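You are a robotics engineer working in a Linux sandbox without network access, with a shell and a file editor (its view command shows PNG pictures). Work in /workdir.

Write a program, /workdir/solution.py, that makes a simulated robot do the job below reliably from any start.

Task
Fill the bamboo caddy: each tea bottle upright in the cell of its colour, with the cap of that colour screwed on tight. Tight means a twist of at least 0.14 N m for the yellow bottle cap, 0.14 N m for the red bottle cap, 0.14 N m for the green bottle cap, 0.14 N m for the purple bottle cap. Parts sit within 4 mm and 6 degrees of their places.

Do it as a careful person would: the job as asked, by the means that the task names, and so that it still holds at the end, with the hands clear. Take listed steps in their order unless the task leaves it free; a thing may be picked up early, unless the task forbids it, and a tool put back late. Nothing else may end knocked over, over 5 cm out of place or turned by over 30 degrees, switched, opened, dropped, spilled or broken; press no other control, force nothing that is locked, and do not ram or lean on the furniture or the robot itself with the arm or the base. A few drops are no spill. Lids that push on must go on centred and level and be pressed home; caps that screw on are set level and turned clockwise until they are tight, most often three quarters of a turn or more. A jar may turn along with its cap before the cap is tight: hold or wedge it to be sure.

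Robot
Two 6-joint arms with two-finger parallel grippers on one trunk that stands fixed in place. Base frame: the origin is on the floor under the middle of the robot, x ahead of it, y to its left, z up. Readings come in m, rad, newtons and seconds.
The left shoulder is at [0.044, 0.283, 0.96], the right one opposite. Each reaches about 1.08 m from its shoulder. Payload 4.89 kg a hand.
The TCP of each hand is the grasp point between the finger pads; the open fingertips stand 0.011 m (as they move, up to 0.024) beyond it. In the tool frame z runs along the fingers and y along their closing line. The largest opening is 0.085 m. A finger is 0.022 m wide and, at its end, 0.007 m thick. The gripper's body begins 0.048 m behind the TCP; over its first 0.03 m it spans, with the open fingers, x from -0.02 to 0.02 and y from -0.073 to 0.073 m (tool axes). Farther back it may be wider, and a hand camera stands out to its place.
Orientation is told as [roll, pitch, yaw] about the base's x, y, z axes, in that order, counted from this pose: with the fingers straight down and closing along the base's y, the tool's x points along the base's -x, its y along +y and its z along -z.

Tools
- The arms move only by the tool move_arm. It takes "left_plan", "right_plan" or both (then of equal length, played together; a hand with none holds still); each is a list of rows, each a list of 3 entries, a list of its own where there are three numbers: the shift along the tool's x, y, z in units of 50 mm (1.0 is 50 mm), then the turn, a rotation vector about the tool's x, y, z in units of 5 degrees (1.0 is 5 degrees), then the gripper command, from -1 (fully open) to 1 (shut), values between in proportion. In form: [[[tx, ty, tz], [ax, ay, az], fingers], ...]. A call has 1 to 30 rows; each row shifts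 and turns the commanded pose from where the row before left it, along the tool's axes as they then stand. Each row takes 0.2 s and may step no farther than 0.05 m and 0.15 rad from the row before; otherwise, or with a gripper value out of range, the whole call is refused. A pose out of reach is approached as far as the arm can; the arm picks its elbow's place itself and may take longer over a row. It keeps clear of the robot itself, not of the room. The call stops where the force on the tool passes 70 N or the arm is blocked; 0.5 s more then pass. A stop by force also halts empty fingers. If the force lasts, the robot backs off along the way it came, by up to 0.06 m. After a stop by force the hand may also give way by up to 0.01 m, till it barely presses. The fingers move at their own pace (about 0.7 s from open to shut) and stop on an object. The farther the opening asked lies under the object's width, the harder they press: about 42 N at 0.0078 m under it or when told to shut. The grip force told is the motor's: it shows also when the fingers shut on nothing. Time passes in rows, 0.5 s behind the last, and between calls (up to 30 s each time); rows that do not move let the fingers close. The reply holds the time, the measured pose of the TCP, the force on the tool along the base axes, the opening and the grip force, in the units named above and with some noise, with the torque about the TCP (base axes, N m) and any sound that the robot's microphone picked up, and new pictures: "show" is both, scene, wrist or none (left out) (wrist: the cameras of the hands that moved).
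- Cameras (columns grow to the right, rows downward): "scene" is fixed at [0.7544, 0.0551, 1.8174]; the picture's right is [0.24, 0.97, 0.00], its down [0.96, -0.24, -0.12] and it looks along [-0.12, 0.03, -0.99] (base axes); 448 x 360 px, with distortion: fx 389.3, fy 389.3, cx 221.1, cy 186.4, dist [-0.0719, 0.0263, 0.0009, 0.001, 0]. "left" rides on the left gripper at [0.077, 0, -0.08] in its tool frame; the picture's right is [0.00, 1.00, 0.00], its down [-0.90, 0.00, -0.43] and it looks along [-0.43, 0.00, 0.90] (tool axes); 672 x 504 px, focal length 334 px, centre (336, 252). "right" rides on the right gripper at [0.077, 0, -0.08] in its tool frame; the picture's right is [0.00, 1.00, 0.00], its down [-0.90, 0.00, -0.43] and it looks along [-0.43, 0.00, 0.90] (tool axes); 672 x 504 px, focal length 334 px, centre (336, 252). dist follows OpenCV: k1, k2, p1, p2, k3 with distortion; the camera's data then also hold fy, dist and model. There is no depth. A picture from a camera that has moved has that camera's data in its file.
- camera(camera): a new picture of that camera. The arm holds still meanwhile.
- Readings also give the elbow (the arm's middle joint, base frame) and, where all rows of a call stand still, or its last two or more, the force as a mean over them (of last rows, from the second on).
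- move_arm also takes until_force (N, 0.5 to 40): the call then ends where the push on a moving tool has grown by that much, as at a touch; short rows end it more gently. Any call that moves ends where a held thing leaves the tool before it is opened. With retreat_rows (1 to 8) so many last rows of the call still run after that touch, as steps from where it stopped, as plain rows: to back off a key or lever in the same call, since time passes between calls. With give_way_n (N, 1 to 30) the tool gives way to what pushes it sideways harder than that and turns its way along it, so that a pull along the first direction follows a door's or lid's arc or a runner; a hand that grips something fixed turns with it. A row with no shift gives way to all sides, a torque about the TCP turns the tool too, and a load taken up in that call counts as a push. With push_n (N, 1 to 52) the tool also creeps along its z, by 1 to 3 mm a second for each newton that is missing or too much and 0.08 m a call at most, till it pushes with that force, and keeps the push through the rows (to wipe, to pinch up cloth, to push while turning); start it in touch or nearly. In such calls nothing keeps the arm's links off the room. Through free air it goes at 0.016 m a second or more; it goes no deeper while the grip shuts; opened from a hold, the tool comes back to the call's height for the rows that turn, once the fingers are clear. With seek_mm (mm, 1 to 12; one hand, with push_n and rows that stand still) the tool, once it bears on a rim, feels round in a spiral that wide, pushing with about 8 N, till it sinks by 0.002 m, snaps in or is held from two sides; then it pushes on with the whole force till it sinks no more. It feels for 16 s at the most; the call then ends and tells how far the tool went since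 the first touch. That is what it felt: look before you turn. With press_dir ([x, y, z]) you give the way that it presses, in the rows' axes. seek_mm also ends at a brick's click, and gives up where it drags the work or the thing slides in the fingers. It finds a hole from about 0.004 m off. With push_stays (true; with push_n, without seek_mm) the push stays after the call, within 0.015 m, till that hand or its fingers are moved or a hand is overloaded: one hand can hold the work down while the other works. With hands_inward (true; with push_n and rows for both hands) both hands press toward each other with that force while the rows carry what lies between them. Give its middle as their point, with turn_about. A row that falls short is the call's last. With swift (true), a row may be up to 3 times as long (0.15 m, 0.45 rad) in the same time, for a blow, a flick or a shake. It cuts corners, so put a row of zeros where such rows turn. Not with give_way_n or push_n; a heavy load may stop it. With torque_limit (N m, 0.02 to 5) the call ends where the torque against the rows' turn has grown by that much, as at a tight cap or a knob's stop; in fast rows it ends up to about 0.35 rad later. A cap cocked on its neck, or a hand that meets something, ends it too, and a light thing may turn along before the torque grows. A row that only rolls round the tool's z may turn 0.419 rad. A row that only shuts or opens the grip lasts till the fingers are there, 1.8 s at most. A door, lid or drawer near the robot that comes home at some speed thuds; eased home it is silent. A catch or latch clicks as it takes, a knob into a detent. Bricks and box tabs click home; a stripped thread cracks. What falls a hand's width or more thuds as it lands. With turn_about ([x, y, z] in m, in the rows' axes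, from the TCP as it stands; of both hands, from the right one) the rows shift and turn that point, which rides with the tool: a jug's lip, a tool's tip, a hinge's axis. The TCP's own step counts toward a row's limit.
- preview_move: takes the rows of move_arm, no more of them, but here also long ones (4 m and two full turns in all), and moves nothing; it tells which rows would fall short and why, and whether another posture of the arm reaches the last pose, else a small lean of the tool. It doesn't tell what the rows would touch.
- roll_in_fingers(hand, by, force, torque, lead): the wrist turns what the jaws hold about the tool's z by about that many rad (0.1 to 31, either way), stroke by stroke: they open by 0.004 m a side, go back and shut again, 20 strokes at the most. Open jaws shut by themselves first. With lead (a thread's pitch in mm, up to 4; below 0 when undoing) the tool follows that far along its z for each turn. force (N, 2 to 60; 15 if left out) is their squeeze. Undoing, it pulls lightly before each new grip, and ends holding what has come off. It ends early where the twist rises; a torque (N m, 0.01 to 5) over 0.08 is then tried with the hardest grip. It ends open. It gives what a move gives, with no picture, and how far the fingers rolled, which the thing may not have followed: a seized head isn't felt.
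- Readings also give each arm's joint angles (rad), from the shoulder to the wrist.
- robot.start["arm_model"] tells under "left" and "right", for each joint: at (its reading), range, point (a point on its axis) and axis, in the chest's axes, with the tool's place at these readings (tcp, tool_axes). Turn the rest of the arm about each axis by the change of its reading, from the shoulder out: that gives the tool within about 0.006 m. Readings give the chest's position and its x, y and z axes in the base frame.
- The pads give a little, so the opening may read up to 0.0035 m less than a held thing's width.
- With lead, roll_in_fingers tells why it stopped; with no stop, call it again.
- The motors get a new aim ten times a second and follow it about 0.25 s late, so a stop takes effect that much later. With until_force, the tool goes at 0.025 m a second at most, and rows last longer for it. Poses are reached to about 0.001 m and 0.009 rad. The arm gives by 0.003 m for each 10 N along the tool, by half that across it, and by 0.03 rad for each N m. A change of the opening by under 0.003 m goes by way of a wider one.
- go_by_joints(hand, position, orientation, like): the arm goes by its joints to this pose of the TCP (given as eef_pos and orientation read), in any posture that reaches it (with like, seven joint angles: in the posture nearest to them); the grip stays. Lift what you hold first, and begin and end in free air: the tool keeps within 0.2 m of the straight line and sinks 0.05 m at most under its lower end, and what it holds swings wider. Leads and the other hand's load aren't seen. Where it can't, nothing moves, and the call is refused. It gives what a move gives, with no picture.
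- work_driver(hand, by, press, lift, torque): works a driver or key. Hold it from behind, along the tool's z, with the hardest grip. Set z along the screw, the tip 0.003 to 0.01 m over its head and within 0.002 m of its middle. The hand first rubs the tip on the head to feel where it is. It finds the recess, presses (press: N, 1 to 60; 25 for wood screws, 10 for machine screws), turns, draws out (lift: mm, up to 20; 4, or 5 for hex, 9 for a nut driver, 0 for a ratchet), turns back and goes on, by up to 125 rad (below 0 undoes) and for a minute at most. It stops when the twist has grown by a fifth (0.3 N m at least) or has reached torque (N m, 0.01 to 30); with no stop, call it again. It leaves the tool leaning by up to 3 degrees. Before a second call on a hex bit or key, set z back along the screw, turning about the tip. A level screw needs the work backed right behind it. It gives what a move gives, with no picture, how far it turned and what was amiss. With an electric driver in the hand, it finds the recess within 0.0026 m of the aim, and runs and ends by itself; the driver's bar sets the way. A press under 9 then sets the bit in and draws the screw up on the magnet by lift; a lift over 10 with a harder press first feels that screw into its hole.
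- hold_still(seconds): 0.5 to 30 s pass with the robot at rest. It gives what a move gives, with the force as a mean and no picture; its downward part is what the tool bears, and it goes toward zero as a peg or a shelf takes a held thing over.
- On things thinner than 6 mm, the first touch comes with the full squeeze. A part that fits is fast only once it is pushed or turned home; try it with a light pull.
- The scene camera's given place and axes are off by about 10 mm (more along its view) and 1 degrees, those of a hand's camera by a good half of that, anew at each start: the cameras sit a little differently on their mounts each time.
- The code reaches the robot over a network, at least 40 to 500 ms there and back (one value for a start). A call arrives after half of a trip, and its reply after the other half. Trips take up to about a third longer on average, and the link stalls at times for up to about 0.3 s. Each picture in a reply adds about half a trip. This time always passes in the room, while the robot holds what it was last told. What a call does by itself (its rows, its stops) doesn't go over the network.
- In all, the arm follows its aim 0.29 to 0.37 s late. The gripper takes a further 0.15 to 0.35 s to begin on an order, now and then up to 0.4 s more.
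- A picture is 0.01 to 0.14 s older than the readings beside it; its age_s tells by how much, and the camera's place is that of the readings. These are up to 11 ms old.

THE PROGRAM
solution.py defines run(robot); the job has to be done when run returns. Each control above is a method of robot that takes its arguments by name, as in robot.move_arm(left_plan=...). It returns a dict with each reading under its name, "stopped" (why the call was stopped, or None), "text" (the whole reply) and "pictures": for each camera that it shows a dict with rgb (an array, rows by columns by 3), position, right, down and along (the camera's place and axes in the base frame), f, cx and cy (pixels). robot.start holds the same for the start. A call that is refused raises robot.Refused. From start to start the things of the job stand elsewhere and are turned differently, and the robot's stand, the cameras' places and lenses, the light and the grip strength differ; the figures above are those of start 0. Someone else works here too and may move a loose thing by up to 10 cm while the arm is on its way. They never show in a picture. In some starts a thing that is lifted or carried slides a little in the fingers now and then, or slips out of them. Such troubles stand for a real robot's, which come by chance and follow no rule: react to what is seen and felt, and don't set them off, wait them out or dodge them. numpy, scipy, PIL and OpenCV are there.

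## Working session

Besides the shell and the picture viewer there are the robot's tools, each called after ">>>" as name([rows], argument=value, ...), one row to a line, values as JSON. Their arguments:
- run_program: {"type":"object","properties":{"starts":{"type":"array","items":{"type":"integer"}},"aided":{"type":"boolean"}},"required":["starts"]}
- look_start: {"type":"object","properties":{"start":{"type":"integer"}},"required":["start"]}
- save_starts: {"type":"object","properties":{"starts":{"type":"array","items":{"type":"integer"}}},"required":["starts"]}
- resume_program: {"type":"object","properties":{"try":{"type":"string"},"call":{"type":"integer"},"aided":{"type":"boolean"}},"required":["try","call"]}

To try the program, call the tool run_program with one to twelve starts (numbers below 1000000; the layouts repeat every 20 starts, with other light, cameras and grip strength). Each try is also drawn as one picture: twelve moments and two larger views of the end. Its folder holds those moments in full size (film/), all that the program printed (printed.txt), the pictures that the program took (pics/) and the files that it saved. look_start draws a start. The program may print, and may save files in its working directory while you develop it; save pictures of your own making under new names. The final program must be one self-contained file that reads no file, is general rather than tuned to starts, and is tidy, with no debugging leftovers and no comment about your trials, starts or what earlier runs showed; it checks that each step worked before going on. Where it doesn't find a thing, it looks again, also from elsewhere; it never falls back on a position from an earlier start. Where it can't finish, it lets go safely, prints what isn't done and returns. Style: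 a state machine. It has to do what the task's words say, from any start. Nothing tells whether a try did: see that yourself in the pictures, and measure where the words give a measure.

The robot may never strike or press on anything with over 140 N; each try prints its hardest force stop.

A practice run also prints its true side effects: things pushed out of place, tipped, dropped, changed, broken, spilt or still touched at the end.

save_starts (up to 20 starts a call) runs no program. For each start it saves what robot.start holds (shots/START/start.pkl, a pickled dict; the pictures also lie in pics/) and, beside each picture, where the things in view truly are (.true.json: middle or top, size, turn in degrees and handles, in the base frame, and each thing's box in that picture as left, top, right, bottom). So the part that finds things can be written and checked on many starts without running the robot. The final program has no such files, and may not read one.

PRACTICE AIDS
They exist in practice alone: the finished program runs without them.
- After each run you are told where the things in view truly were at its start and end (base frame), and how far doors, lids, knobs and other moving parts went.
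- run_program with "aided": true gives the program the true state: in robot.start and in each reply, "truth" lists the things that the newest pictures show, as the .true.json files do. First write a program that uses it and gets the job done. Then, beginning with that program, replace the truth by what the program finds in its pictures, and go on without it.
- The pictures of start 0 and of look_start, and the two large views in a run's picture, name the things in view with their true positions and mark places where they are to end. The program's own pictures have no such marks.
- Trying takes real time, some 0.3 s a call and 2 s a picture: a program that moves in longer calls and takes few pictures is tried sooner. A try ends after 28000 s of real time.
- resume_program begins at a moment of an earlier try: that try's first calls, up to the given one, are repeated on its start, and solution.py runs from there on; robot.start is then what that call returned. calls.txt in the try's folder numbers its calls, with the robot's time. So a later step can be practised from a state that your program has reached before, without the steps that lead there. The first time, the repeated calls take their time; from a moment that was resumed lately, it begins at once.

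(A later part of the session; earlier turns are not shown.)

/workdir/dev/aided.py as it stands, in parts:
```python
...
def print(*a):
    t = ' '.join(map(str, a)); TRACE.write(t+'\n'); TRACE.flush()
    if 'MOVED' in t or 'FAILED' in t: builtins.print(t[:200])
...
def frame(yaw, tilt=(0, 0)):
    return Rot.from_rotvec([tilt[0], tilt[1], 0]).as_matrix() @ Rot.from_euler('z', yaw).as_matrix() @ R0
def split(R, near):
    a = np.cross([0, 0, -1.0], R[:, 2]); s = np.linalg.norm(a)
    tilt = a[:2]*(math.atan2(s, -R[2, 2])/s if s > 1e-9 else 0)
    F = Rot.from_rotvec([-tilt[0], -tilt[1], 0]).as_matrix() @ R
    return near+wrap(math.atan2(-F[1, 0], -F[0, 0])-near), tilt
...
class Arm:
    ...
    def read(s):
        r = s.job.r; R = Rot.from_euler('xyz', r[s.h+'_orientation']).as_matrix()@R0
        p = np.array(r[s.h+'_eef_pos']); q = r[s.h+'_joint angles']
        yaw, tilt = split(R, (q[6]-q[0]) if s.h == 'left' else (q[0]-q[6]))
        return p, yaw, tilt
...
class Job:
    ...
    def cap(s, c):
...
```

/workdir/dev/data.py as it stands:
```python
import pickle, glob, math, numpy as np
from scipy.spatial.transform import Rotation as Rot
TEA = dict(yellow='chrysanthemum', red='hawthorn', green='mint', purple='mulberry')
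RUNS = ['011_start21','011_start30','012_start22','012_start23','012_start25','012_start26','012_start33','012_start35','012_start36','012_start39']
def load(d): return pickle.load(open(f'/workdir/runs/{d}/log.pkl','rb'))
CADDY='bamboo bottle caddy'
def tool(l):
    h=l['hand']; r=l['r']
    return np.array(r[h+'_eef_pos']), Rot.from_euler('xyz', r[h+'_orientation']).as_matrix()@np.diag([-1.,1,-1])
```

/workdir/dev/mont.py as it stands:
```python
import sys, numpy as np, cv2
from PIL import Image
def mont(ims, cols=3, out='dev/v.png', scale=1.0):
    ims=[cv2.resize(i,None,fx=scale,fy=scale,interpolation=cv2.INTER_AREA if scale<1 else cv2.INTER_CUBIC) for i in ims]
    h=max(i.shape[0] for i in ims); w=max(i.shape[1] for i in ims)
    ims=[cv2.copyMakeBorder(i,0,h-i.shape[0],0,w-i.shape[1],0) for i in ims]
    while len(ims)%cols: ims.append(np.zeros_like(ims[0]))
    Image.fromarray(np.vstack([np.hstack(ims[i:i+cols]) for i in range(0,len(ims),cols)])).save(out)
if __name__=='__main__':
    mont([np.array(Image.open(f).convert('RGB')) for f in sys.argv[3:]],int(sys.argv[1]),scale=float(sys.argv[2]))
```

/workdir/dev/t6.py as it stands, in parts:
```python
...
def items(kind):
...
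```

```bash
mkdir -p /workdir/src && cd /workdir && cat > src/a_head.py <<'EOF'
"""Fill the bamboo caddy: each tea bottle in the cell of its colour, with its cap screwed on tight.

The scene camera gives the rough layout. Each hand camera is calibrated on the caddy and then measures
bottles and caps by fitting their outlines, on the table and in the fingers. The left hand takes the
bottles and the right hand the caps; what one hand cannot bring home, it sets down for the other.
Lengths are in metres, angles in radians, places in the robot's base frame.
"""
import itertools
import math

import cv2
import numpy as np
from scipy.spatial.transform import Rotation

COLOURS = ('yellow', 'red', 'green', 'purple')
TABLE = 0.8
UP = np.array([0.0, 0.0, 1.0])


# ---------------------------------------------------------------------------------------------- geometry

def wrap(angle, period=2 * math.pi):
    return (angle + period / 2) % period - period / 2


def heading(angle):
    return np.array([math.cos(angle), math.sin(angle), 0.0])


def turn(vector):
    return cv2.Rodrigues(np.array(vector, float))[0]


def at_height(point, z):
    return np.array([point[0], point[1], z])


def apart(a, b):
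    """Distance in the plane of the table."""
    return math.hypot(a[0] - b[0], a[1] - b[1])


def lean_of(axis):
    """The level rotation vector that takes the vertical to this axis."""
    side = np.cross(UP, axis)
    size = np.linalg.norm(side)
    return side * math.atan2(size, axis[2]) / size if size > 1e-9 else np.array([math.pi * (axis[2] < 0), 0, 0])


class Pose:
    """Axes and origin of a rigid thing; calling it takes the thing's points to the outer frame."""

    def __init__(self, axes, origin):
        self.axes = np.array(axes, float)
        self.origin = np.array(origin, float)

    def __call__(self, points):
        return np.asarray(points) @ self.axes.T + self.origin

    def __matmul__(self, other):
        return Pose(self.axes @ other.axes, self(other.origin))

    def inverse(self):
        return Pose(self.axes.T, -self.origin @ self.axes)

    @property
    def tilt(self):
        return math.acos(np.clip(self.axes[2, 2], -1, 1))

    @property
    def yaw(self):
        level = turn(-lean_of(self.axes[:, 2])) @ self.axes
        return math.atan2(level[1, 0], level[0, 0])


def upright(yaw, origin):
    return Pose(turn(yaw * UP), origin)


def box(xs, ys, zs):
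    return np.array(list(itertools.product(xs, ys, zs)), float)


def ring(radius, z, straight=0.0, count=40):
    """A circle, or a square with rounded corners, around the z axis."""
    a = (np.arange(count) + 0.5) * 2 * math.pi / count
    xy = np.c_[np.cos(a), np.sin(a)]
    return np.c_[radius * xy + straight * np.sign(xy), np.full(count, z)]


def depth_in(polygon, points):
    """How far each point lies inside a convex polygon; negative outside."""
    side = np.roll(polygon, -1, 0) - polygon
    normals = np.c_[side[:, 1], -side[:, 0]] / (np.linalg.norm(side, axis=1, keepdims=True) + 1e-9)
    return ((polygon * normals).sum(1) - points @ normals.T).min(1)


EOF
cat > src/b_vision.py <<'EOF'
# ---------------------------------------------------------------------------------------------- pictures

HUES = dict(red=(-14, 20), wood=(22, 35.5), yellow=(35.5, 58), green=(58, 155), purple=(250, 342))
TINTS = dict(yellow=(0.5, 0.3, -0.8), red=(0.8, -0.45, -0.4), green=(-0.25, 0.8, -0.6),
             purple=(0.38, -0.87, 0.36), wood=(0.65, 0.1, -0.75))
TINTS_ON_WOOD = dict(yellow=(0.3, 0.45, -0.85), red=(0.45, -0.88, 0.0), green=(-0.85, 0.5, 0.15),
                     purple=(-0.2, -0.6, 0.77))
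DARKER = (-0.5, -0.4, -0.2)


def sample(image, pixels, outside=np.nan):
    """The image's values at these (column, row) places."""
    flat = pixels.reshape(-1, 2).astype(np.float32)
    grid = np.vstack([flat, np.zeros((1024 - len(flat) % 1024, 2), np.float32)]).reshape(-1, 1024, 2)
    values = cv2.remap(image, grid, None, cv2.INTER_LINEAR, borderValue=(outside,) * 4)
    return values.reshape(grid.size // 2, -1)[:len(flat)].reshape(pixels.shape[:-1] + image.shape[2:])


class View:
    """A white-balanced picture with the pose of its camera (x right, y down, z along the view)."""

    def __init__(self, picture, nominal, mount):
        rgb = picture['rgb'].astype(np.float32)
        for limit in (0.3, 0.15):
            top = rgb.max(2)
            grey = rgb[(top > 50) & (top < 235) & (top - rgb.min(2) < limit * top)]
            if len(grey) > 2000:
                rgb /= np.median(grey / grey.mean(1, keepdims=True), axis=0)
        self.rgb = rgb
        self.hsv = cv2.cvtColor(cv2.GaussianBlur(rgb, (0, 0), 0.7), cv2.COLOR_RGB2HSV)
        self.masks = {}
        self.focal = np.array([picture['f'], picture.get('fy', picture['f'])])
        self.centre = np.array([picture['cx'], picture['cy']])
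        self.radial = picture.get('dist', (0.0, 0.0))[:2]
        self.nominal = nominal
        self.set_mount(mount)

    def set_mount(self, mount):
        """Corrects the camera's nominal pose by a shift and a rotation vector in its own axes."""
        self.camera = self.nominal @ Pose(turn(mount[3:]), mount[:3])

    def distortion(self, xy):
        square = np.minimum((xy ** 2).sum(-1, keepdims=True), 2.0)
        return 1 + self.radial[0] * square + self.radial[1] * square ** 2

    def project(self, points):
        local = (points - self.camera.origin) @ self.camera.axes
        xy = local[..., :2] / np.maximum(local[..., 2:], 0.01)
        return xy * self.distortion(xy) * self.focal + self.centre

    def cast(self, pixels, z):
        """Where the rays through these pixels meet the level plane at height z."""
        xy = seen = (np.asarray(pixels, float) - self.centre) / self.focal
        for _ in range(4):
            xy = seen / self.distortion(xy)
        rays = np.concatenate([xy, np.ones_like(xy[..., :1])], -1) @ self.camera.axes.T
        return self.camera.origin + rays * (z - self.camera.origin[2]) / np.minimum(rays[..., 2:], -0.05)

    def scale(self, point):
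        """Pixels per metre at this point."""
        return self.focal[0] / max((point - self.camera.origin) @ self.camera.axes[:, 2], 0.03)

    def shows(self, point, margin=0.0):
        pixel, border = self.project(point), margin * self.scale(point)
        return bool(np.all(pixel > border) and np.all(pixel < np.array(self.rgb.shape[1::-1]) - border))

    def mask(self, colour):
        """For each pixel, from 0 to 1, how surely it has this colour."""
        if colour not in self.masks:
            hue, saturation, value = cv2.split(self.hsv)
            low, high = HUES[colour]
            inside = (high - low) / 2 - np.abs(wrap(hue - (low + high) / 2, 360))
            self.masks[colour] = (np.clip(inside / 3 + 0.5, 0, 1) * np.clip((saturation - 0.1) / 0.1, 0, 1)
                                  * np.clip((saturation * value - 5) / 5, 0, 1)).astype(np.float32)
        return self.masks[colour]

    def outline(self, pose, corners, spacing=3.0):
        """A convex part's silhouette: points in the thing's frame, outward normals and the polygon in pixels."""
        pixels = self.project(pose(corners))
        first = cv2.convexHull(pixels.astype(np.float32), returnPoints=False)[:, 0]
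        second = np.roll(first, -1)
        side = pixels[second] - pixels[first]
        length = np.linalg.norm(side, axis=1) + 1e-9
        ends = np.r_[0, np.cumsum(length)]
        count = int(np.clip(ends[-1] / spacing, 24, 250))
        marks = (np.arange(count) + 0.5) * ends[-1] / count
        k = np.searchsorted(ends, marks) - 1
        part = ((marks - ends[k]) / length[k])[:, None]
        points = corners[first[k]] * (1 - part) + corners[second[k]] * part
        return points, np.c_[side[k, 1], -side[k, 0]] / length[k, None], pixels[first]

    def edges_near(self, pixels, normals, tints, reach):
        """Along each normal, the offset at which the tint falls off most, and by how much (nan off the picture)."""
        steps = np.arange(-reach - 2, reach + 2.01, 0.5)
        line = pixels[:, None] + steps[:, None] * normals[:, None]
        beside = np.c_[-normals[:, 1], normals[:, 0]][:, None]
        colours = sum(sample(self.rgb, line + k * beside) for k in (-1, 0, 1)) / 3
        profile = (colours * tints[:, None]).sum(-1)
        fall, steps = profile[:, :-4] - profile[:, 4:], steps[2:-2]
        shown = ~np.isnan(fall).any(1)
        fall = np.nan_to_num(fall)
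        peak = np.argmax(fall * (1 - 0.4 * (steps / (reach + 1)) ** 2), 1)
        window = np.clip(peak, 2, len(steps) - 3)[:, None] + np.arange(-2, 3)
        fall = np.take_along_axis(fall, window, 1)
        strength = fall.max(1)
        weight = np.maximum(fall - strength[:, None] / 2, 0) + 1e-9
        return (weight * steps[window]).sum(1) / weight.sum(1), np.where(shown, strength, np.nan)


# ---------------------------------------------------------------------------------------------- the things

class Caddy:
    """Its frame has the origin under its middle and x along the row of cells; the colour strips lie at -y."""
    HALF_LENGTH, HALF_WIDTH, HEIGHT, FLOOR = 0.1395, 0.0334, 0.052, 0.010
    CELLS = (np.arange(4) - 1.5) * 0.0681
    STRIP = box((-0.022, 0.022), (-0.03235, -0.02785), (HEIGHT,))
    MOUTH = box((-0.0251, 0.0251), (-0.0251, 0.0251), (0.0505,))
    BODY = box((-HALF_LENGTH, HALF_LENGTH), (-HALF_WIDTH, HALF_WIDTH), (0, HEIGHT))
    colour = 'wood'
    middle = np.array([0, 0, HEIGHT])

    def __init__(self):
        self.pose = None
        self.order = None

    def cell(self, colour):
        """The middle of a cell's floor."""
        return self.pose([self.CELLS[self.order.index(colour)], 0, self.FLOOR])

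    def contour(self, view, pose):
        return view.outline(pose, self.BODY, 6.0)[:2]

    def edges(self, view, pose):
        points, normals = self.contour(view, pose)
        top = points[:, 2] > self.HEIGHT - 1e-6
        parts = [(points[top], normals[top], TINTS['wood'])]
        eye = pose.inverse()(view.camera.origin)
        for x, colour in zip(self.CELLS, self.order or ()):
            parts.append((*view.outline(pose, self.STRIP + [x, 0, 0])[:2], TINTS_ON_WOOD[colour]))
            points, normals, _ = view.outline(pose, self.MOUTH + [x, 0, 0], 5.0)
            offset = (points - [x, 0, 0]) * [1, 1, 0]
            wall = np.sign(offset) * (np.abs(offset) > self.MOUTH[-1, 0] - 1e-6)
            sharp = ((eye - points) * wall).sum(1) > 0.005
            parts.append((points[sharp], normals[sharp], DARKER))
        return parts

    def read_strips(self, view, pose):
        """How clearly the strips show with the caddy in this pose, and their colours along the row."""
        spots = box(np.linspace(-0.015, 0.015, 7), self.STRIP[:, 1].mean() + np.linspace(-0.002, 0.002, 5), (self.HEIGHT,))
        share = {(x, c): sample(view.mask(c), view.project(pose(spots + [x, 0, 0])), 0).mean()
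                 for x in self.CELLS for c in COLOURS}
        return max((sum(share[k] for k in zip(self.CELLS, order)) / 4, order) for order in itertools.permutations(COLOURS))


class Piece:
    """A bottle or a cap. Its frame has the origin under its foot and z along its axis."""

    def __init__(self, colour):
        self.colour = colour
        self.name = f'{colour} {type(self).__name__.lower()}'
        self.middle = np.array([0, 0, self.HEIGHT / 2])
        self.pose = None
        self.home = False
        self.failures = 0

    @property
    def centre(self):
        return self.pose(self.middle)

    def edges(self, view, pose):
        return [(*self.contour(view, pose), TINTS[self.colour])]


class Bottle(Piece):
    HEIGHT, WIDTH, NECK = 0.128, 0.0475, 0.019
    BODY = np.vstack([ring(0.0055, 0.0186, 0.0181), ring(0.0055, 0.0951, 0.0181)])
    TOP = np.vstack([ring(0.0191, 0.110), ring(0.0171, HEIGHT)])
    PANEL = box((0.024,), (-0.01164, 0.01164), (0.0431, 0.0865))
    RESTS = [upright(a, (0, 0, TABLE + 0.006)) for a in np.arange(6) * math.pi / 12]
    FALLS = [Pose(turn(a * UP) @ turn((0, math.pi / 2, 0)), (0, 0, TABLE + 0.027)) for a in np.arange(36) * math.pi / 18]

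    def contour(self, view, pose, panels=False):
        """The border of the coloured body, less what the neck or the caddy hides."""
        body, body_normals, body_polygon = view.outline(pose, self.BODY)
        neck, neck_normals, neck_polygon = view.outline(pose, self.TOP)
        free = depth_in(neck_polygon, view.project(pose(body))) < -1
        over = depth_in(body_polygon, view.project(pose(neck))) > 1
        parts = [(body[free], body_normals[free]), (neck[over], -neck_normals[over])]
        eye = pose.inverse()(view.camera.origin)
        for angle in np.arange(4 * panels) * math.pi / 2:
            corners = self.PANEL @ turn(angle * UP).T
            sight = eye - corners.mean(0)
            if sight @ heading(angle) > 0.15 * np.linalg.norm(sight):
                points, normals, _ = view.outline(pose, corners)
                parts.append((points, -normals))
        points, normals = map(np.vstack, zip(*parts))
        shown = points[:, 2] > self.home * (Caddy.HEIGHT - Caddy.FLOOR + 0.005)
        return points[shown], normals[shown]

    def edges(self, view, pose):
        panels = view.scale(pose(self.middle)) > 700
        return [(*self.contour(view, pose, panels), TINTS[self.colour])]


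class Cap(Piece):
    HEIGHT, WIDTH = 0.018, 0.0405
    BODY = np.vstack([ring(0.0202, 0.0007), ring(0.020, 0.017), ring(0.0193, HEIGHT)])
    RESTS = [upright(0, (0, 0, TABLE + 0.006))]
    FALLS = ([upright(0, (0, 0, TABLE + z)) for z in (0.025, Caddy.HEIGHT, 0.09, 0.13)]
             + [Pose(turn(a * UP) @ turn((0, math.pi / 2, 0)), (0, 0, TABLE + 0.023)) for a in np.arange(12) * math.pi / 12])

    def contour(self, view, pose):
        return view.outline(pose, self.BODY)[:2]


# ---------------------------------------------------------------------------------------------- finding and measuring

def contrast(view, thing, pose, shifts=np.zeros((1, 3)), depth=0.0025):
    """For each shift of the pose: how much more of the thing's colour lies inside its contour than outside."""
    points, normals = thing.contour(view, pose)
    if len(points) < 8:
        return np.zeros(len(shifts))
    keep = np.linspace(0, len(points) - 1, min(len(points), 70)).astype(int)
    pixels = view.project(pose(points[keep]) + shifts[:, None])
    step = normals[keep] * max(depth * view.scale(pose(thing.middle)), 1.3)
    mask = view.mask(thing.colour)
    return (sample(mask, pixels - step, 0) - sample(mask, pixels + step, 0)).mean(1)


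def slide_to_fit(view, thing, poses, span, step=0.003):
    """The best of these poses, each tried at all level shifts within the span, and its contrast."""
    ticks = np.arange(-span, span + step / 2, step)
    shifts = box(ticks, ticks, (0,))
    best = (-1.0, None)
    for pose in poses:
        scores = contrast(view, thing, pose, shifts, step)
        k = np.argmax(scores)
        if scores[k] > best[0]:
            best = (scores[k], Pose(pose.axes, pose.origin + shifts[k]))
    return best


def refine(views, thing, guess, slack, reaches=(8, 5, 3, 2), axes=np.eye(3), mount=None):
    """Fits the thing's edges to the pictures.

    slack is the doubt about the guess: three shifts and three turns, along the given axes. A given mount of
    the camera is fitted too, in place. Returns the pose and, for each picture, the share of edges that fit.
    """
    doubt = np.r_[slack, [] if mount is None else [0.006] * 3 + [0.012] * 3]
    x = np.r_[np.zeros(6), [] if mount is None else mount]

    def posed(x):
        if mount is not None:
            for view in views:
                view.set_mount(x[6:])
        spin = turn(axes @ x[3:6]) @ guess.axes
        return Pose(spin, guess(thing.middle) + axes @ x[:3] - spin @ thing.middle)

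    def misses(x):
        pose = posed(x)
        return [((view.project(pose(points)) - found) * normals).sum(1) for view, points, normals, found, _ in matches]

    for reach in reaches:
        pose, matches = posed(x), []
        for view in views:
            parts = thing.edges(view, pose)
            points, normals = (np.vstack([part[k] for part in parts]) for k in (0, 1))
            tints = np.vstack([np.tile(tint, (len(p), 1)) for p, _, tint in parts])
            pixels = view.project(pose(points))
            offsets, strength = view.edges_near(pixels, normals, tints, reach)
            clear = strength > 4
            found = pixels + offsets[:, None] * normals
            matches.append((view, points[clear], normals[clear], found[clear], np.isfinite(strength).sum()))
        for _ in range(4):
            miss = np.concatenate(misses(x))
            slope = np.stack([(np.concatenate(misses(x + d)) - miss) / 1e-4 for d in np.eye(len(x)) * 1e-4], 1)
            weight = 0.25 / (1 + (4 * miss / reach) ** 2)
            x = x - np.linalg.solve(slope.T @ (slope * weight[:, None]) + np.diag(doubt ** -2),
                                    slope.T @ (weight * miss) + x / doubt ** 2)
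    shares = [(np.abs(miss) < 1).sum() / max(match[4], 25) for miss, match in zip(misses(x), matches)]
    if mount is not None:
        mount[:] = x[6:]
    return posed(x), shares


def blobs(view, colour, z, count=5):
    """The places, at height z, of the strongest patches of a colour within the hands' range."""
    scale = view.scale(view.cast(view.centre, z))
    density = cv2.GaussianBlur(view.mask(colour), (0, 0), min(0.012 * scale, 20))
    rows, columns = np.nonzero((density == cv2.dilate(density, np.ones((5, 5)))) & (density > 0.08))
    places = []
    for k in np.argsort(-density[rows, columns]):
        place = view.cast((columns[k], rows[k]), z)
        if 0.3 < place[0] < 1.15 and abs(place[1]) < 0.85 and all(apart(place, p) > 0.035 for p in places):
            places.append(place)
    return places[:count]


def find_piece(view, piece, attitudes, allowed=lambda pose: True):
    """Searches the whole picture for a piece in one of these attitudes. Returns (score, pose); 0.5 is a sure find."""
    best = (0.0, None)
    fine = view.scale(view.cast(view.centre, TABLE)) > 600
    for z in sorted({round(a(piece.middle)[2], 2) for a in attitudes}):
        group = [a for a in attitudes if round(a(piece.middle)[2], 2) == z]
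        for place in blobs(view, piece.colour, z):
            poses = [Pose(a.axes, a.origin + (place - a(piece.middle)) * [1, 1, 0]) for a in group]
            score, pose = slide_to_fit(view, piece, poses, 0.3 * piece.HEIGHT + 0.009)
            if score > 0.15 and fine:
                pose = slide_to_fit(view, piece, [pose], 0.006, 0.002)[1]
                pose, (share,) = refine([view], piece, pose, (0.005, 0.005, 0.003, 0.04, 0.04, 0.15))
                score = math.sqrt(share * max(contrast(view, piece, pose)[0], 0))
            if score > best[0] and allowed(pose):
                best = (score, pose)
    return best


def find_caddy(view, caddy):
    """Searches the whole picture for the caddy. Returns (score, pose); the pose may be end for end."""
    wood = cv2.morphologyEx((view.mask('wood') > 0.5).astype(np.uint8), cv2.MORPH_CLOSE, np.ones((3, 3)))
    _, labels, stats, _ = cv2.connectedComponentsWithStats(wood)
    best = (0.0, None)
    for label in 1 + np.argsort(-stats[1:, cv2.CC_STAT_AREA])[:3]:
        places = view.cast(np.argwhere(labels == label)[:, ::-1], TABLE + 0.04)[:, :2]
        if len(places) < 200:
            continue
        axis = np.linalg.eigh(np.cov(places.T))[1][:, 1]
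        middle, yaw = at_height(places.mean(0), TABLE), math.atan2(axis[1], axis[0])
        score, pose = slide_to_fit(view, caddy, [upright(yaw + a, middle) for a in np.linspace(-0.16, 0.16, 11)], 0.06, 0.004)
        if score > best[0]:
            best = (score, pose)
    return best


EOF
cat src/a_head.py src/b_vision.py > dev/sol.py
cat > dev/u1.py <<'EOF'
import sys,time; sys.path.insert(0,'dev')
from data import *
from sol import *
np.set_printoptions(precision=2,suppress=True,linewidth=200)
CAM=Pose(np.array([[0,1,0],[-0.9025,0,-0.4307],[-0.4307,0,0.9025]]).T,[0.077,0,-0.08])
M=pickle.load(open('dev/mounts.pkl','rb'))
def V(d,l):
    if l['hand']=='scene': return SV(l['pic'])
    p,R=tool(l); return View(l['pic'],Pose(R,p)@CAM,M[d,l['hand']][4:])
def SV(pc): return View(pc,Pose(np.array([pc['right'],pc['down'],pc['along']]).T,pc['position']),np.zeros(6))
def name(p): return TEA[p.colour]+' tea bottle' if isinstance(p,Bottle) else p.colour+' bottle cap'
if __name__=='__main__':
  for d in RUNS:
    L=load(d); l=L[0]; v=V(d,l); t0=time.time(); s,p=find_caddy(v,Caddy()); t=l['all'][CADDY]; off=p.origin[:2]-t['centre'][:2]
    o=f"{d[4:]} caddy {s:.2f} {off*1000} {math.degrees(wrap(p.yaw-math.radians(t['yaw']),math.pi)):.0f} |"
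    for K in (Bottle,Cap):
        for c in COLOURS:
            pc=K(c); s,p=find_piece(v,pc,K.RESTS); o+=f" {s:.2f}/{apart(p(pc.middle)[:2]-off,l['all'][name(pc)]['centre'])*1000 if p else -1:.0f}"
        o+=' |'
    print(o,round(time.time()-t0,1))
EOF
python dev/u1.py
```

```text
start21 caddy 0.64 [18.73  0.91] 0 | 0.56/10 0.63/10 0.58/9 0.19/5 | 0.55/425 0.53/12 0.93/8 0.90/10 | 0.5
start30 caddy 0.58 [15.7  -9.18] -0 | 0.53/8 0.75/4 0.78/3 0.27/597 | 0.54/4 0.74/5 0.99/4 0.99/6 | 0.6
start22 caddy 0.56 [ 12.9  -19.66] -2 | 0.45/19 0.70/21 0.70/19 0.31/635 | 0.58/498 0.69/5 0.97/7 0.99/6 | 0.6
start23 caddy 0.63 [-0.75 -2.31] 0 | 0.52/2 0.68/2 0.57/3 0.23/597 | 0.58/7 0.85/4 0.99/4 1.00/4 | 0.5
start25 caddy 0.64 [17.39 -2.23] 1 | 0.48/9 0.80/9 0.60/10 0.31/622 | 0.59/405 0.78/11 0.99/8 0.97/10 | 0.5
start26 caddy 0.58 [-11.11  -0.42] -0 | 0.56/3 0.64/1 0.51/2 0.24/579 | 0.54/8 0.69/1 0.96/1 0.97/3 | 0.4
start33 caddy 0.53 [-0.59 -4.65] 1 | 0.76/12 0.81/12 0.78/10 0.24/12 | 0.56/1 0.75/4 0.98/5 0.87/4 | 0.4
start35 caddy 0.66 [ 4.29 15.57] 1 | 0.62/9 0.78/5 0.67/7 0.28/622 | 0.55/4 0.82/9 0.98/8 0.98/10 | 0.4
start36 caddy 0.71 [ 6.01 13.18] 1 | 0.52/7 0.62/7 0.67/5 0.27/605 | 0.57/6 0.66/2 0.94/5 0.99/1 | 0.5
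start39 caddy 0.55 [13.14  0.18] -1 | 0.50/3 0.75/6 0.48/6 0.33/571 | 0.64/14 0.69/15 0.98/12 0.99/13 | 0.5
```

```bash
cd /workdir && python - <<'EOF'
import re
s=open('src/b_vision.py').read()
old=s[s.index("            self.masks[colour] = (np.clip(inside"):s.index("        return self.masks[colour]")]
new='''            chroma = (saturation * value * np.clip(inside / 3 + 0.5, 0, 1)).astype(np.float32)
            unblurred = np.clip(3 * chroma / (cv2.dilate(chroma, np.ones((3, 3))) + 1e-3) - 1.2, 0, 1)
            self.masks[colour] = unblurred * np.clip(saturation / 0.1 - 1, 0, 1) * np.clip(chroma / 4 - 1, 0, 1)
'''
open('src/b_vision.py','w').write(s.replace(old,new))
EOF
cat src/a_head.py src/b_vision.py > dev/sol.py; python dev/u1.py; cat > dev/u2.py <<'EOF'
from u1 import *
from mont import *
ims=[]
for d in RUNS[:8]:
    L=load(d); l=L[0]; v=V(d,l); c=v.project(np.array(l['all']['bottle board']['centre'])+[0,0,0.06]).astype(int); 
    r=np.pad(v.rgb.clip(0,255),((60,60),(60,60),(0,0)))[c[1]+10:c[1]+110,c[0]+10:c[0]+110].astype(np.uint8)
    m=sum(v.mask(k)[...,None]*np.array(col) for k,col in dict(red=(255,0,0),green=(0,255,0),yellow=(255,255,0),purple=(200,0,255),wood=(120,80,40)).items())
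    m=np.pad(m.clip(0,255),((60,60),(60,60),(0,0)))[c[1]+10:c[1]+110,c[0]+10:c[0]+110].astype(np.uint8); ims+=[r,m]
mont(ims,4,scale=3.2)
EOF
python dev/u2.py
```

```text
start21 caddy 0.59 [14.18  1.35] -0 | 0.72/4 0.65/9 0.60/4 0.26/5 | 0.84/8 0.83/9 0.95/6 0.91/8 | 0.6
start30 caddy 0.71 [11.19 -8.52] -0 | 0.68/1 0.82/3 0.77/3 0.24/593 | 0.92/1 0.86/3 0.89/1 0.90/1 | 0.7
start22 caddy 0.63 [ 8.   -7.41] 0 | 0.71/5 0.75/5 0.69/4 0.28/647 | 0.95/7 0.91/8 0.98/6 0.96/9 | 0.5
start23 caddy 0.58 [-1.64 -1.83] 1 | 0.81/1 0.72/1 0.58/3 0.21/598 | 0.90/3 0.86/5 0.87/3 0.84/5 | 0.5
start25 caddy 0.64 [12.97 -3.17] 1 | 0.62/6 0.79/8 0.62/5 0.26/4 | 0.89/10 0.92/9 0.96/6 0.93/8 | 0.4
start26 caddy 0.56 [-11.45   0.74] -0 | 0.86/1 0.63/1 0.51/1 0.25/3 | 0.84/6 0.87/5 0.90/3 0.84/3 | 0.5
start33 caddy 0.61 [-5.67  3.63] 1 | 0.81/5 0.76/4 0.77/6 0.31/8 | 0.91/4 0.91/6 0.97/5 0.96/8 | 0.6
start35 caddy 0.68 [5.01 7.01] 1 | 0.77/2 0.80/3 0.58/4 0.25/614 | 0.88/3 0.87/5 0.89/4 0.87/3 | 0.5
start36 caddy 0.73 [ 0.89 13.04] 1 | 0.83/1 0.61/3 0.73/1 0.25/5 | 0.88/3 0.79/2 0.92/3 0.86/2 | 0.6
start39 caddy 0.59 [11.58 -7.53] -1 | 0.54/6 0.75/4 0.50/4 0.35/0 | 0.94/7 0.90/8 0.92/5 0.93/7 | 0.4
```

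View /workdir/dev/v.png

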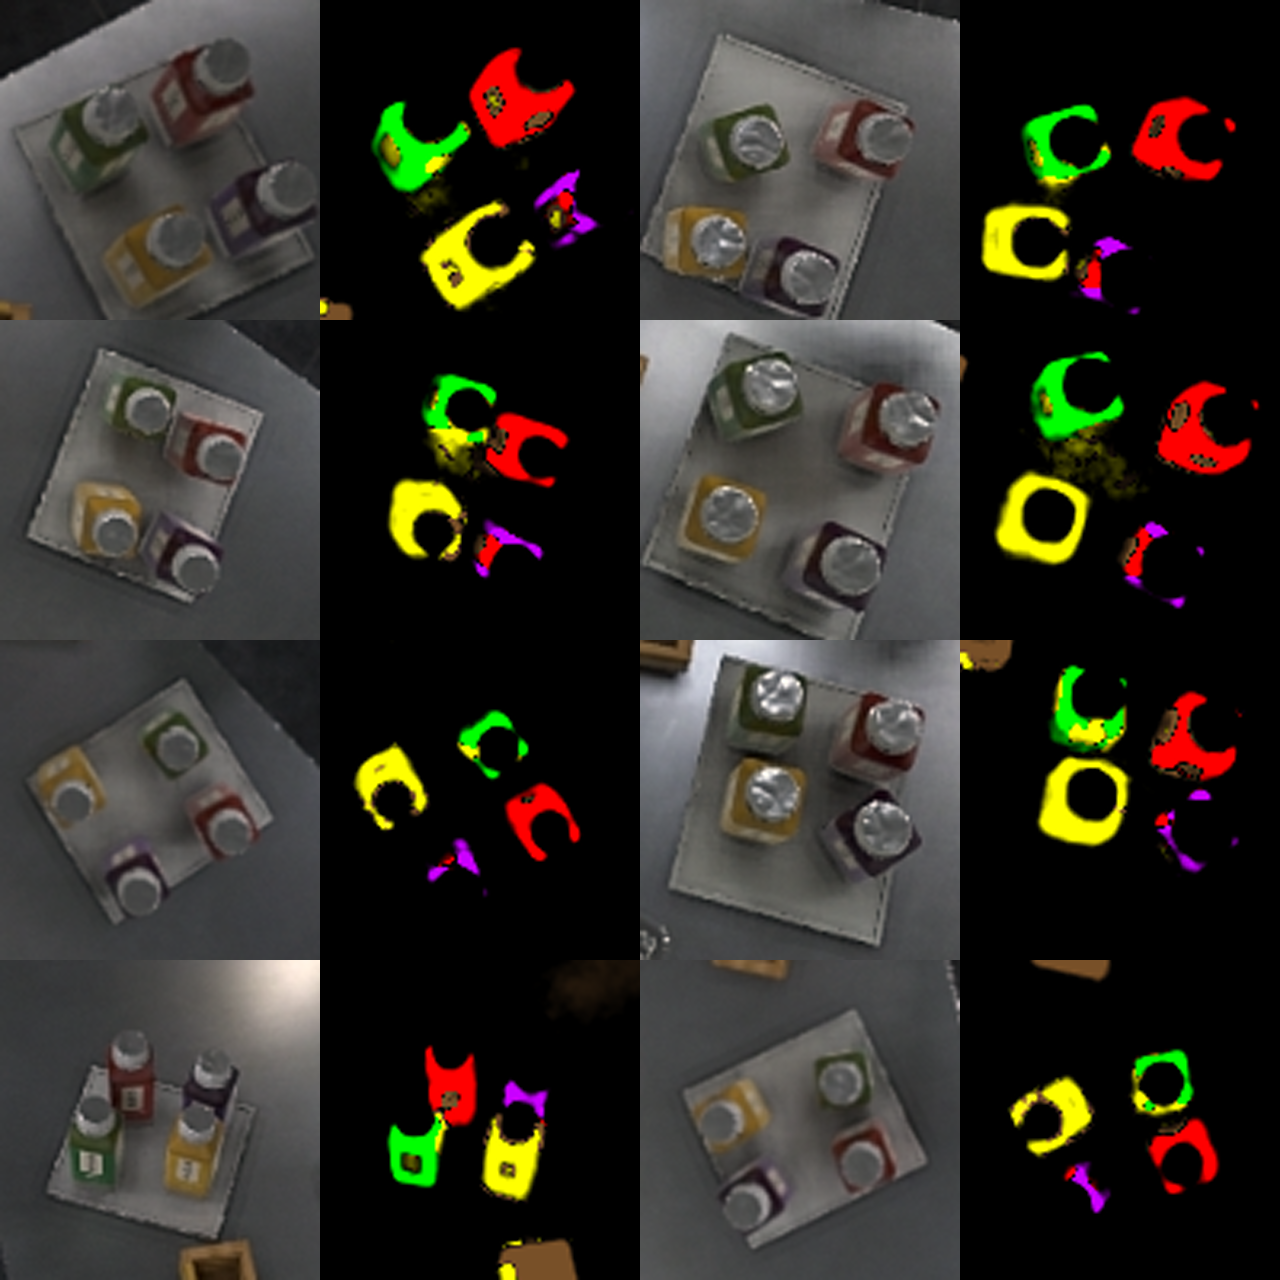

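```bash
cd /workdir && python - <<'EOF'
s=open('src/b_vision.py').read()
s=s.replace("HUES = dict(red=(-14, 20), wood=(22, 35.5), yellow=(35.5, 58), green=(58, 155), purple=(250, 342))","""# Hue range in degrees, and the saturation from which a pixel surely counts.
HUES = dict(red=(-12, 20, 0.3), wood=(22, 35.5, 0.4), yellow=(35.5, 55, 0.4), green=(55, 155, 0.2), purple=(252, 346, 0.13))""")
s=s.replace("low, high = HUES[colour]","low, high, vivid = HUES[colour]")
s=s.replace("np.clip(saturation / 0.1 - 1, 0, 1) * np.clip(chroma / 4 - 1, 0, 1)","np.clip(2 * np.minimum(saturation / vivid, chroma / (45 * vivid)) - 1, 0, 1)")
s=s.replace("unblurred = ","sharp = ").replace("= unblurred *","= sharp *")
open('src/b_vision.py','w').write(s)
EOF
cat src/a_head.py src/b_vision.py > dev/sol.py; python dev/u1.py; cat > dev/u3.py <<'EOF'
from u1 import *
import collections
K={'b':Bottle,'c':Cap}[sys.argv[1]]
good=collections.defaultdict(list); false=[]
for d in RUNS:
    L=load(d)
    for i,l in enumerate(L):
        if l['tag'] not in ('see','hover','calib','relayed'): continue
        v=V(d,l); nxt=next((m['held'] for m in L[i:] if m['tag']=='lifted'),None)
        for c in COLOURS:
            pc=K(c); t=l['all'][name(pc)]; T=np.array(t['centre'])
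            if T[2]>(0.8 + pc.HEIGHT/2+0.015) or (K is Bottle and apart(T,l['all'][CADDY]['centre'])<0.11 and abs(T[2]-0.874)<0.001): continue
            s,p=find_piece(v,pc,K.RESTS); e=apart(p(pc.middle),T) if p else 1
            vis=v.shows(T+[0,0,pc.HEIGHT/3],0.02); tgt=nxt==name(pc) and l['tag'] in('see','hover')
            if e<0.01:
                ye=math.degrees(wrap(p.yaw-math.radians(t['yaw']),math.pi/2)) if K is Bottle else 0
                good[l['tag'],tgt,c].append((s,e*1000,abs(ye),abs(math.degrees(p.tilt)-t['tilt']),abs(p(pc.middle)[2]-T[2])*1000))
            else:
                if tgt: print('MISS',d,i,l['tag'],c,round(s,2),round(e*1000),vis)
                if s>0.3: false.append((round(float(s),2),d[4:],i,c,round(e*1000),vis))
for k,a in sorted(good.items()):
    a=np.array(a); g=a[a[:,0]>0.5]; print(k,len(a),'score',np.percentile(a[:,0],[0,10,50]),'err>0.5: med',np.median(g[:,1:],0),'max',g[:,1:].max(0))
print(len(false),sorted(false)[::-1][:25])
EOF
(time python dev/u3.py b) > dev/b.txt 2>&1 & python dev/u3.py c > dev/c.txt 2>&1; wait; cat dev/b.txt dev/c.txt
```

```text
start21 caddy 0.64 [14.12  1.17] -0 | 0.83/4 0.75/7 0.65/6 0.49/4 | 0.89/8 0.90/8 0.95/6 0.90/8 | 0.6
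start30 caddy 0.72 [11.39 -8.67] -0 | 0.75/1 0.70/3 0.79/3 0.47/1 | 0.94/1 0.88/3 0.89/1 0.89/1 | 0.6
start22 caddy 0.66 [ 8.08 -7.48] 0 | 0.64/6 0.64/6 0.73/4 0.45/6 | 0.96/7 0.94/8 0.98/6 0.96/9 | 0.7
start23 caddy 0.60 [-2.13  1.48] 1 | 0.76/5 0.64/4 0.59/1 0.33/4 | 0.93/1 0.88/2 0.87/2 0.84/3 | 0.7
start25 caddy 0.67 [13.69 -3.86] 1 | 0.53/6 0.69/6 0.67/7 0.51/5 | 0.92/10 0.94/9 0.96/6 0.92/8 | 0.5
start26 caddy 0.51 [-12.24  -0.27] -0 | 0.74/0 0.54/0 0.57/2 0.46/2 | 0.89/5 0.91/4 0.90/3 0.84/2 | 0.7
start33 caddy 0.62 [-5.65  3.9 ] 1 | 0.81/7 0.72/7 0.79/5 0.42/9 | 0.93/4 0.92/6 0.97/5 0.94/8 | 0.5
start35 caddy 0.71 [5.53 6.97] 1 | 0.70/5 0.58/4 0.71/3 0.36/1 | 0.91/2 0.88/5 0.89/3 0.87/2 | 0.6
start36 caddy 0.73 [ 5.11 12.96] 1 | 0.82/5 0.55/5 0.71/2 0.42/9 | 0.90/1 0.86/3 0.92/4 0.86/2 | 0.7
start39 caddy 0.62 [ 9.46 -6.58] -1 | 0.50/1 0.69/3 0.58/4 0.54/1 | 0.95/6 0.91/8 0.92/5 0.92/6 | 0.5
('calib', False, 'green') 33 score [0.16 0.36 0.72] err>0.5: med [2.16 0.61 0.36 0.8 ] max [3.8  6.4  1.92 2.86]
('calib', False, 'purple') 14 score [0.17 0.2  0.37] err>0.5: med [8.28 0.6  0.44 1.75] max [8.28 0.6  0.44 1.75]
('calib', False, 'red') 17 score [0.18 0.24 0.4 ] err>0.5: med [5.67 0.35 0.64 1.58] max [6.36 0.79 0.71 1.77]
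('calib', False, 'yellow') 55 score [0.4  0.49 0.74] err>0.5: med [2.45 0.81 0.49 1.26] max [ 7.62 13.52  3.36  3.36]
('hover', False, 'green') 20 score [0.39 0.49 0.63] err>0.5: med [1.   0.55 0.66 0.63] max [2.87 2.61 1.61 4.05]
('hover', False, 'purple') 16 score [0.4  0.57 0.71] err>0.5: med [0.78 0.2  0.39 0.66] max [2.78 1.17 0.93 1.9 ]
('hover', False, 'red') 17 score [0.49 0.56 0.76] err>0.5: med [1.02 0.47 0.5  0.49] max [1.78 2.44 0.82 3.25]
('hover', False, 'yellow') 9 score [0.31 0.33 0.56] err>0.5: med [2.01 2.3  0.56 2.26] max [3.51 3.18 1.75 3.42]
('hover', True, 'green') 12 score [0.73 0.74 0.84] err>0.5: med [0.64 0.52 0.28 0.84] max [1.15 0.87 1.02 1.4 ]
('hover', True, 'purple') 15 score [0.49 0.68 0.84] err>0.5: med [0.47 0.27 0.27 0.63] max [1.03 0.71 0.55 1.16]
('hover', True, 'red') 11 score [0.85 0.85 0.91] err>0.5: med [0.71 0.25 0.2  0.59] max [1.08 1.16 0.37 1.3 ]
('hover', True, 'yellow') 10 score [0.7  0.84 0.88] err>0.5: med [0.53 0.5  0.16 0.16] max [0.95 1.07 0.45 0.66]
('relayed', False, 'green') 4 score [0.31 0.45 0.77] err>0.5: med [0.99 0.59 0.2  0.86] max [1.3  0.73 0.67 1.46]
('relayed', False, 'purple') 5 score [0.53 0.59 0.68] err>0.5: med [1.08 0.11 0.34 1.43] max [5.76 0.66 0.95 2.55]
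('relayed', False, 'red') 1 score [0.93 0.93 0.93] err>0.5: med [0.68 0.15 0.15 0.84] max [0.68 0.15 0.15 0.84]
('relayed', False, 'yellow') 2 score [0.74 0.75 0.77] err>0.5: med [1.67 0.03 0.19 1.55] max [2.11 0.06 0.21 1.91]
('see', False, 'green') 18 score [0.09 0.19 0.51] err>0.5: med [1.27 0.96 0.45 1.52] max [5.41 6.   5.34 2.02]
('see', False, 'purple') 16 score [0.42 0.5  0.72] err>0.5: med [1.39 0.43 0.61 1.9 ] max [4.05 3.39 3.88 3.09]
('see', False, 'red') 13 score [0.1  0.11 0.57] err>0.5: med [1.17 1.11 0.88 1.06] max [2.48 2.33 3.42 2.08]
('see', False, 'yellow') 10 score [0.85 0.88 0.93] err>0.5: med [1.06 0.53 0.21 1.32] max [2.06 1.62 1.11 2.81]
('see', True, 'green') 12 score [0.78 0.81 0.89] err>0.5: med [0.95 0.52 0.8  0.98] max [3.05 0.94 3.06 1.8 ]
('see', True, 'purple') 15 score [0.73 0.74 0.87] err>0.5: med [0.66 0.36 0.82 1.09] max [2.1  1.01 1.92 2.16]
('see', True, 'red') 11 score [0.81 0.88 0.91] err>0.5: med [0.51 0.22 0.62 1.  ] max [2.33 0.64 3.15 1.87]
('see', True, 'yellow') 10 score [0.76 0.84 0.92] err>0.5: med [0.69 0.32 0.64 0.66] max [3.47 1.   2.03 1.54]
8 [(0.41, 'start33', 21, 'green', 12, False), (0.37, 'start25', 8, 'yellow', 196, False), (0.36, 'start25', 4, 'yellow', 13, True), (0.35, 'start33', 31, 'red', 13, False), (0.33, 'start35', 4, 'green', 13, False), (0.3, 'start33', 3, 'purple', 11, True), (0.3, 'start25', 2, 'red', 308, False), (0.3, 'start23', 4, 'red', 308, False)]

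real	2m39.114s
user	2m36.208s
sys	0m0.435s
('calib', False, 'green') 56 score [0.34 0.66 0.99] err>0.5: med [2.28 0.   0.26 2.35] max [5.81 0.   6.79 4.76]
('calib', False, 'purple') 26 score [0.43 0.82 0.99] err>0.5: med [2.96 0.   0.17 2.12] max [5.73 0.   5.57 4.28]
('calib', False, 'red') 41 score [0.33 0.63 0.98] err>0.5: med [3.23 0.   0.25 2.39] max [7.43 0.   6.53 4.06]
('calib', False, 'yellow') 36 score [0.46 0.69 0.99] err>0.5: med [2.49 0.   0.24 2.31] max [5.62 0.   4.75 4.26]
('hover', False, 'green') 31 score [0.19 0.63 0.93] err>0.5: med [1.14 0.   0.41 0.79] max [6.83 0.   3.8  2.11]
('hover', False, 'purple') 37 score [0.47 0.59 0.97] err>0.5: med [0.89 0.   0.57 1.12] max [3.88 0.   4.26 3.91]
('hover', False, 'red') 14 score [0.21 0.34 0.69] err>0.5: med [2.52 0.   0.7  1.66] max [4.05 0.   6.27 2.08]
('hover', False, 'yellow') 5 score [0.47 0.6  0.8 ] err>0.5: med [1.91 0.   0.18 1.87] max [2.56 0.   4.35 2.34]
('hover', True, 'green') 12 score [0.84 0.87 0.99] err>0.5: med [0.69 0.   0.18 0.5 ] max [1.21 0.   5.76 1.39]
('hover', True, 'purple') 11 score [0.94 0.99 0.99] err>0.5: med [0.79 0.   0.36 0.43] max [1.37 0.   4.35 0.73]
('hover', True, 'red') 14 score [0.88 0.89 0.99] err>0.5: med [0.76 0.   0.28 0.6 ] max [1.33 0.   4.48 1.27]
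('hover', True, 'yellow') 18 score [0.77 0.88 0.98] err>0.5: med [0.72 0.   0.46 0.52] max [1.92 0.   3.67 1.65]
('relayed', False, 'green') 18 score [0.25 0.4  0.99] err>0.5: med [1.41 0.   0.3  2.04] max [3.71 0.   6.48 4.75]
('relayed', False, 'purple') 11 score [0.99 0.99 1.  ] err>0.5: med [1.11 0.   0.1  1.38] max [3.   0.   0.27 2.67]
('relayed', False, 'red') 12 score [0.86 0.89 0.96] err>0.5: med [2.53 0.   0.49 2.42] max [5.31 0.   6.05 4.86]
('relayed', False, 'yellow') 13 score [0.94 0.95 0.98] err>0.5: med [1.6 0.  0.4 3. ] max [3.67 0.   4.55 5.05]
('see', False, 'green') 45 score [0.38 0.83 0.97] err>0.5: med [1.22 0.   0.14 1.97] max [6.97 0.   6.87 4.32]
('see', False, 'purple') 51 score [0.57 0.82 0.98] err>0.5: med [1.15 0.   0.23 1.52] max [5.97 0.   5.9  4.62]
('see', False, 'red') 28 score [0.5  0.68 0.99] err>0.5: med [2.66 0.   0.16 2.16] max [8.04 0.   6.68 3.61]
('see', False, 'yellow') 11 score [0.86 0.86 0.97] err>0.5: med [1.52 0.   0.28 2.24] max [5.32 0.   4.66 2.85]
('see', True, 'green') 12 score [0.88 0.89 0.93] err>0.5: med [1.01 0.   0.51 2.2 ] max [1.92 0.   6.88 5.21]
('see', True, 'purple') 11 score [0.82 0.89 0.93] err>0.5: med [0.73 0.   0.35 1.64] max [1.63 0.   5.75 3.79]
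('see', True, 'red') 14 score [0.88 0.89 0.93] err>0.5: med [0.71 0.   0.62 2.45] max [1.78 0.   6.92 4.94]
('see', True, 'yellow') 18 score [0.88 0.91 0.94] err>0.5: med [1.16 0.   0.67 2.5 ] max [1.83 0.   4.57 5.18]
192 [(0.93, 'start26', 21, 'red', 11, True), (0.63, 'start35', 21, 'green', 11, False), (0.57, 'start30', 43, 'yellow', 378, False), (0.54, 'start36', 3, 'yellow', 572, False), (0.54, 'start35', 3, 'green', 575, False), (0.52, 'start33', 3, 'red', 623, False), (0.51, 'start26', 3, 'red', 729, False), (0.49, 'start33', 37, 'yellow', 299, False), (0.49, 'start25', 5, 'yellow', 497, False), (0.48, 'start36', 6, 'purple', 746, False), (0.48, 'start23', 6, 'red', 736, False), (0.48, 'start23', 3, 'purple', 798, False), (0.47, 'start26', 3, 'purple', 753, False), (0.46, 'start33', 6, 'red', 761, False), (0.46, 'start25', 4, 'green', 471, False), (0.46, 'start23', 5, 'purple', 638, False), (0.46, 'start23', 3, 'red', 776, False), (0.45, 'start25', 3, 'yellow', 551, False), (0.44, 'start26', 22, 'purple', 155, False), (0.44, 'start26', 3, 'yellow', 475, False), (0.44, 'start25', 32, 'purple', 223, False), (0.43, 'start36', 3, 'green', 542, False), (0.43, 'start26', 22, 'yellow', 225, False), (0.42, 'start33', 3, 'yellow', 603, False), (0.42, 'start26', 9, 'yellow', 463, False)]
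```

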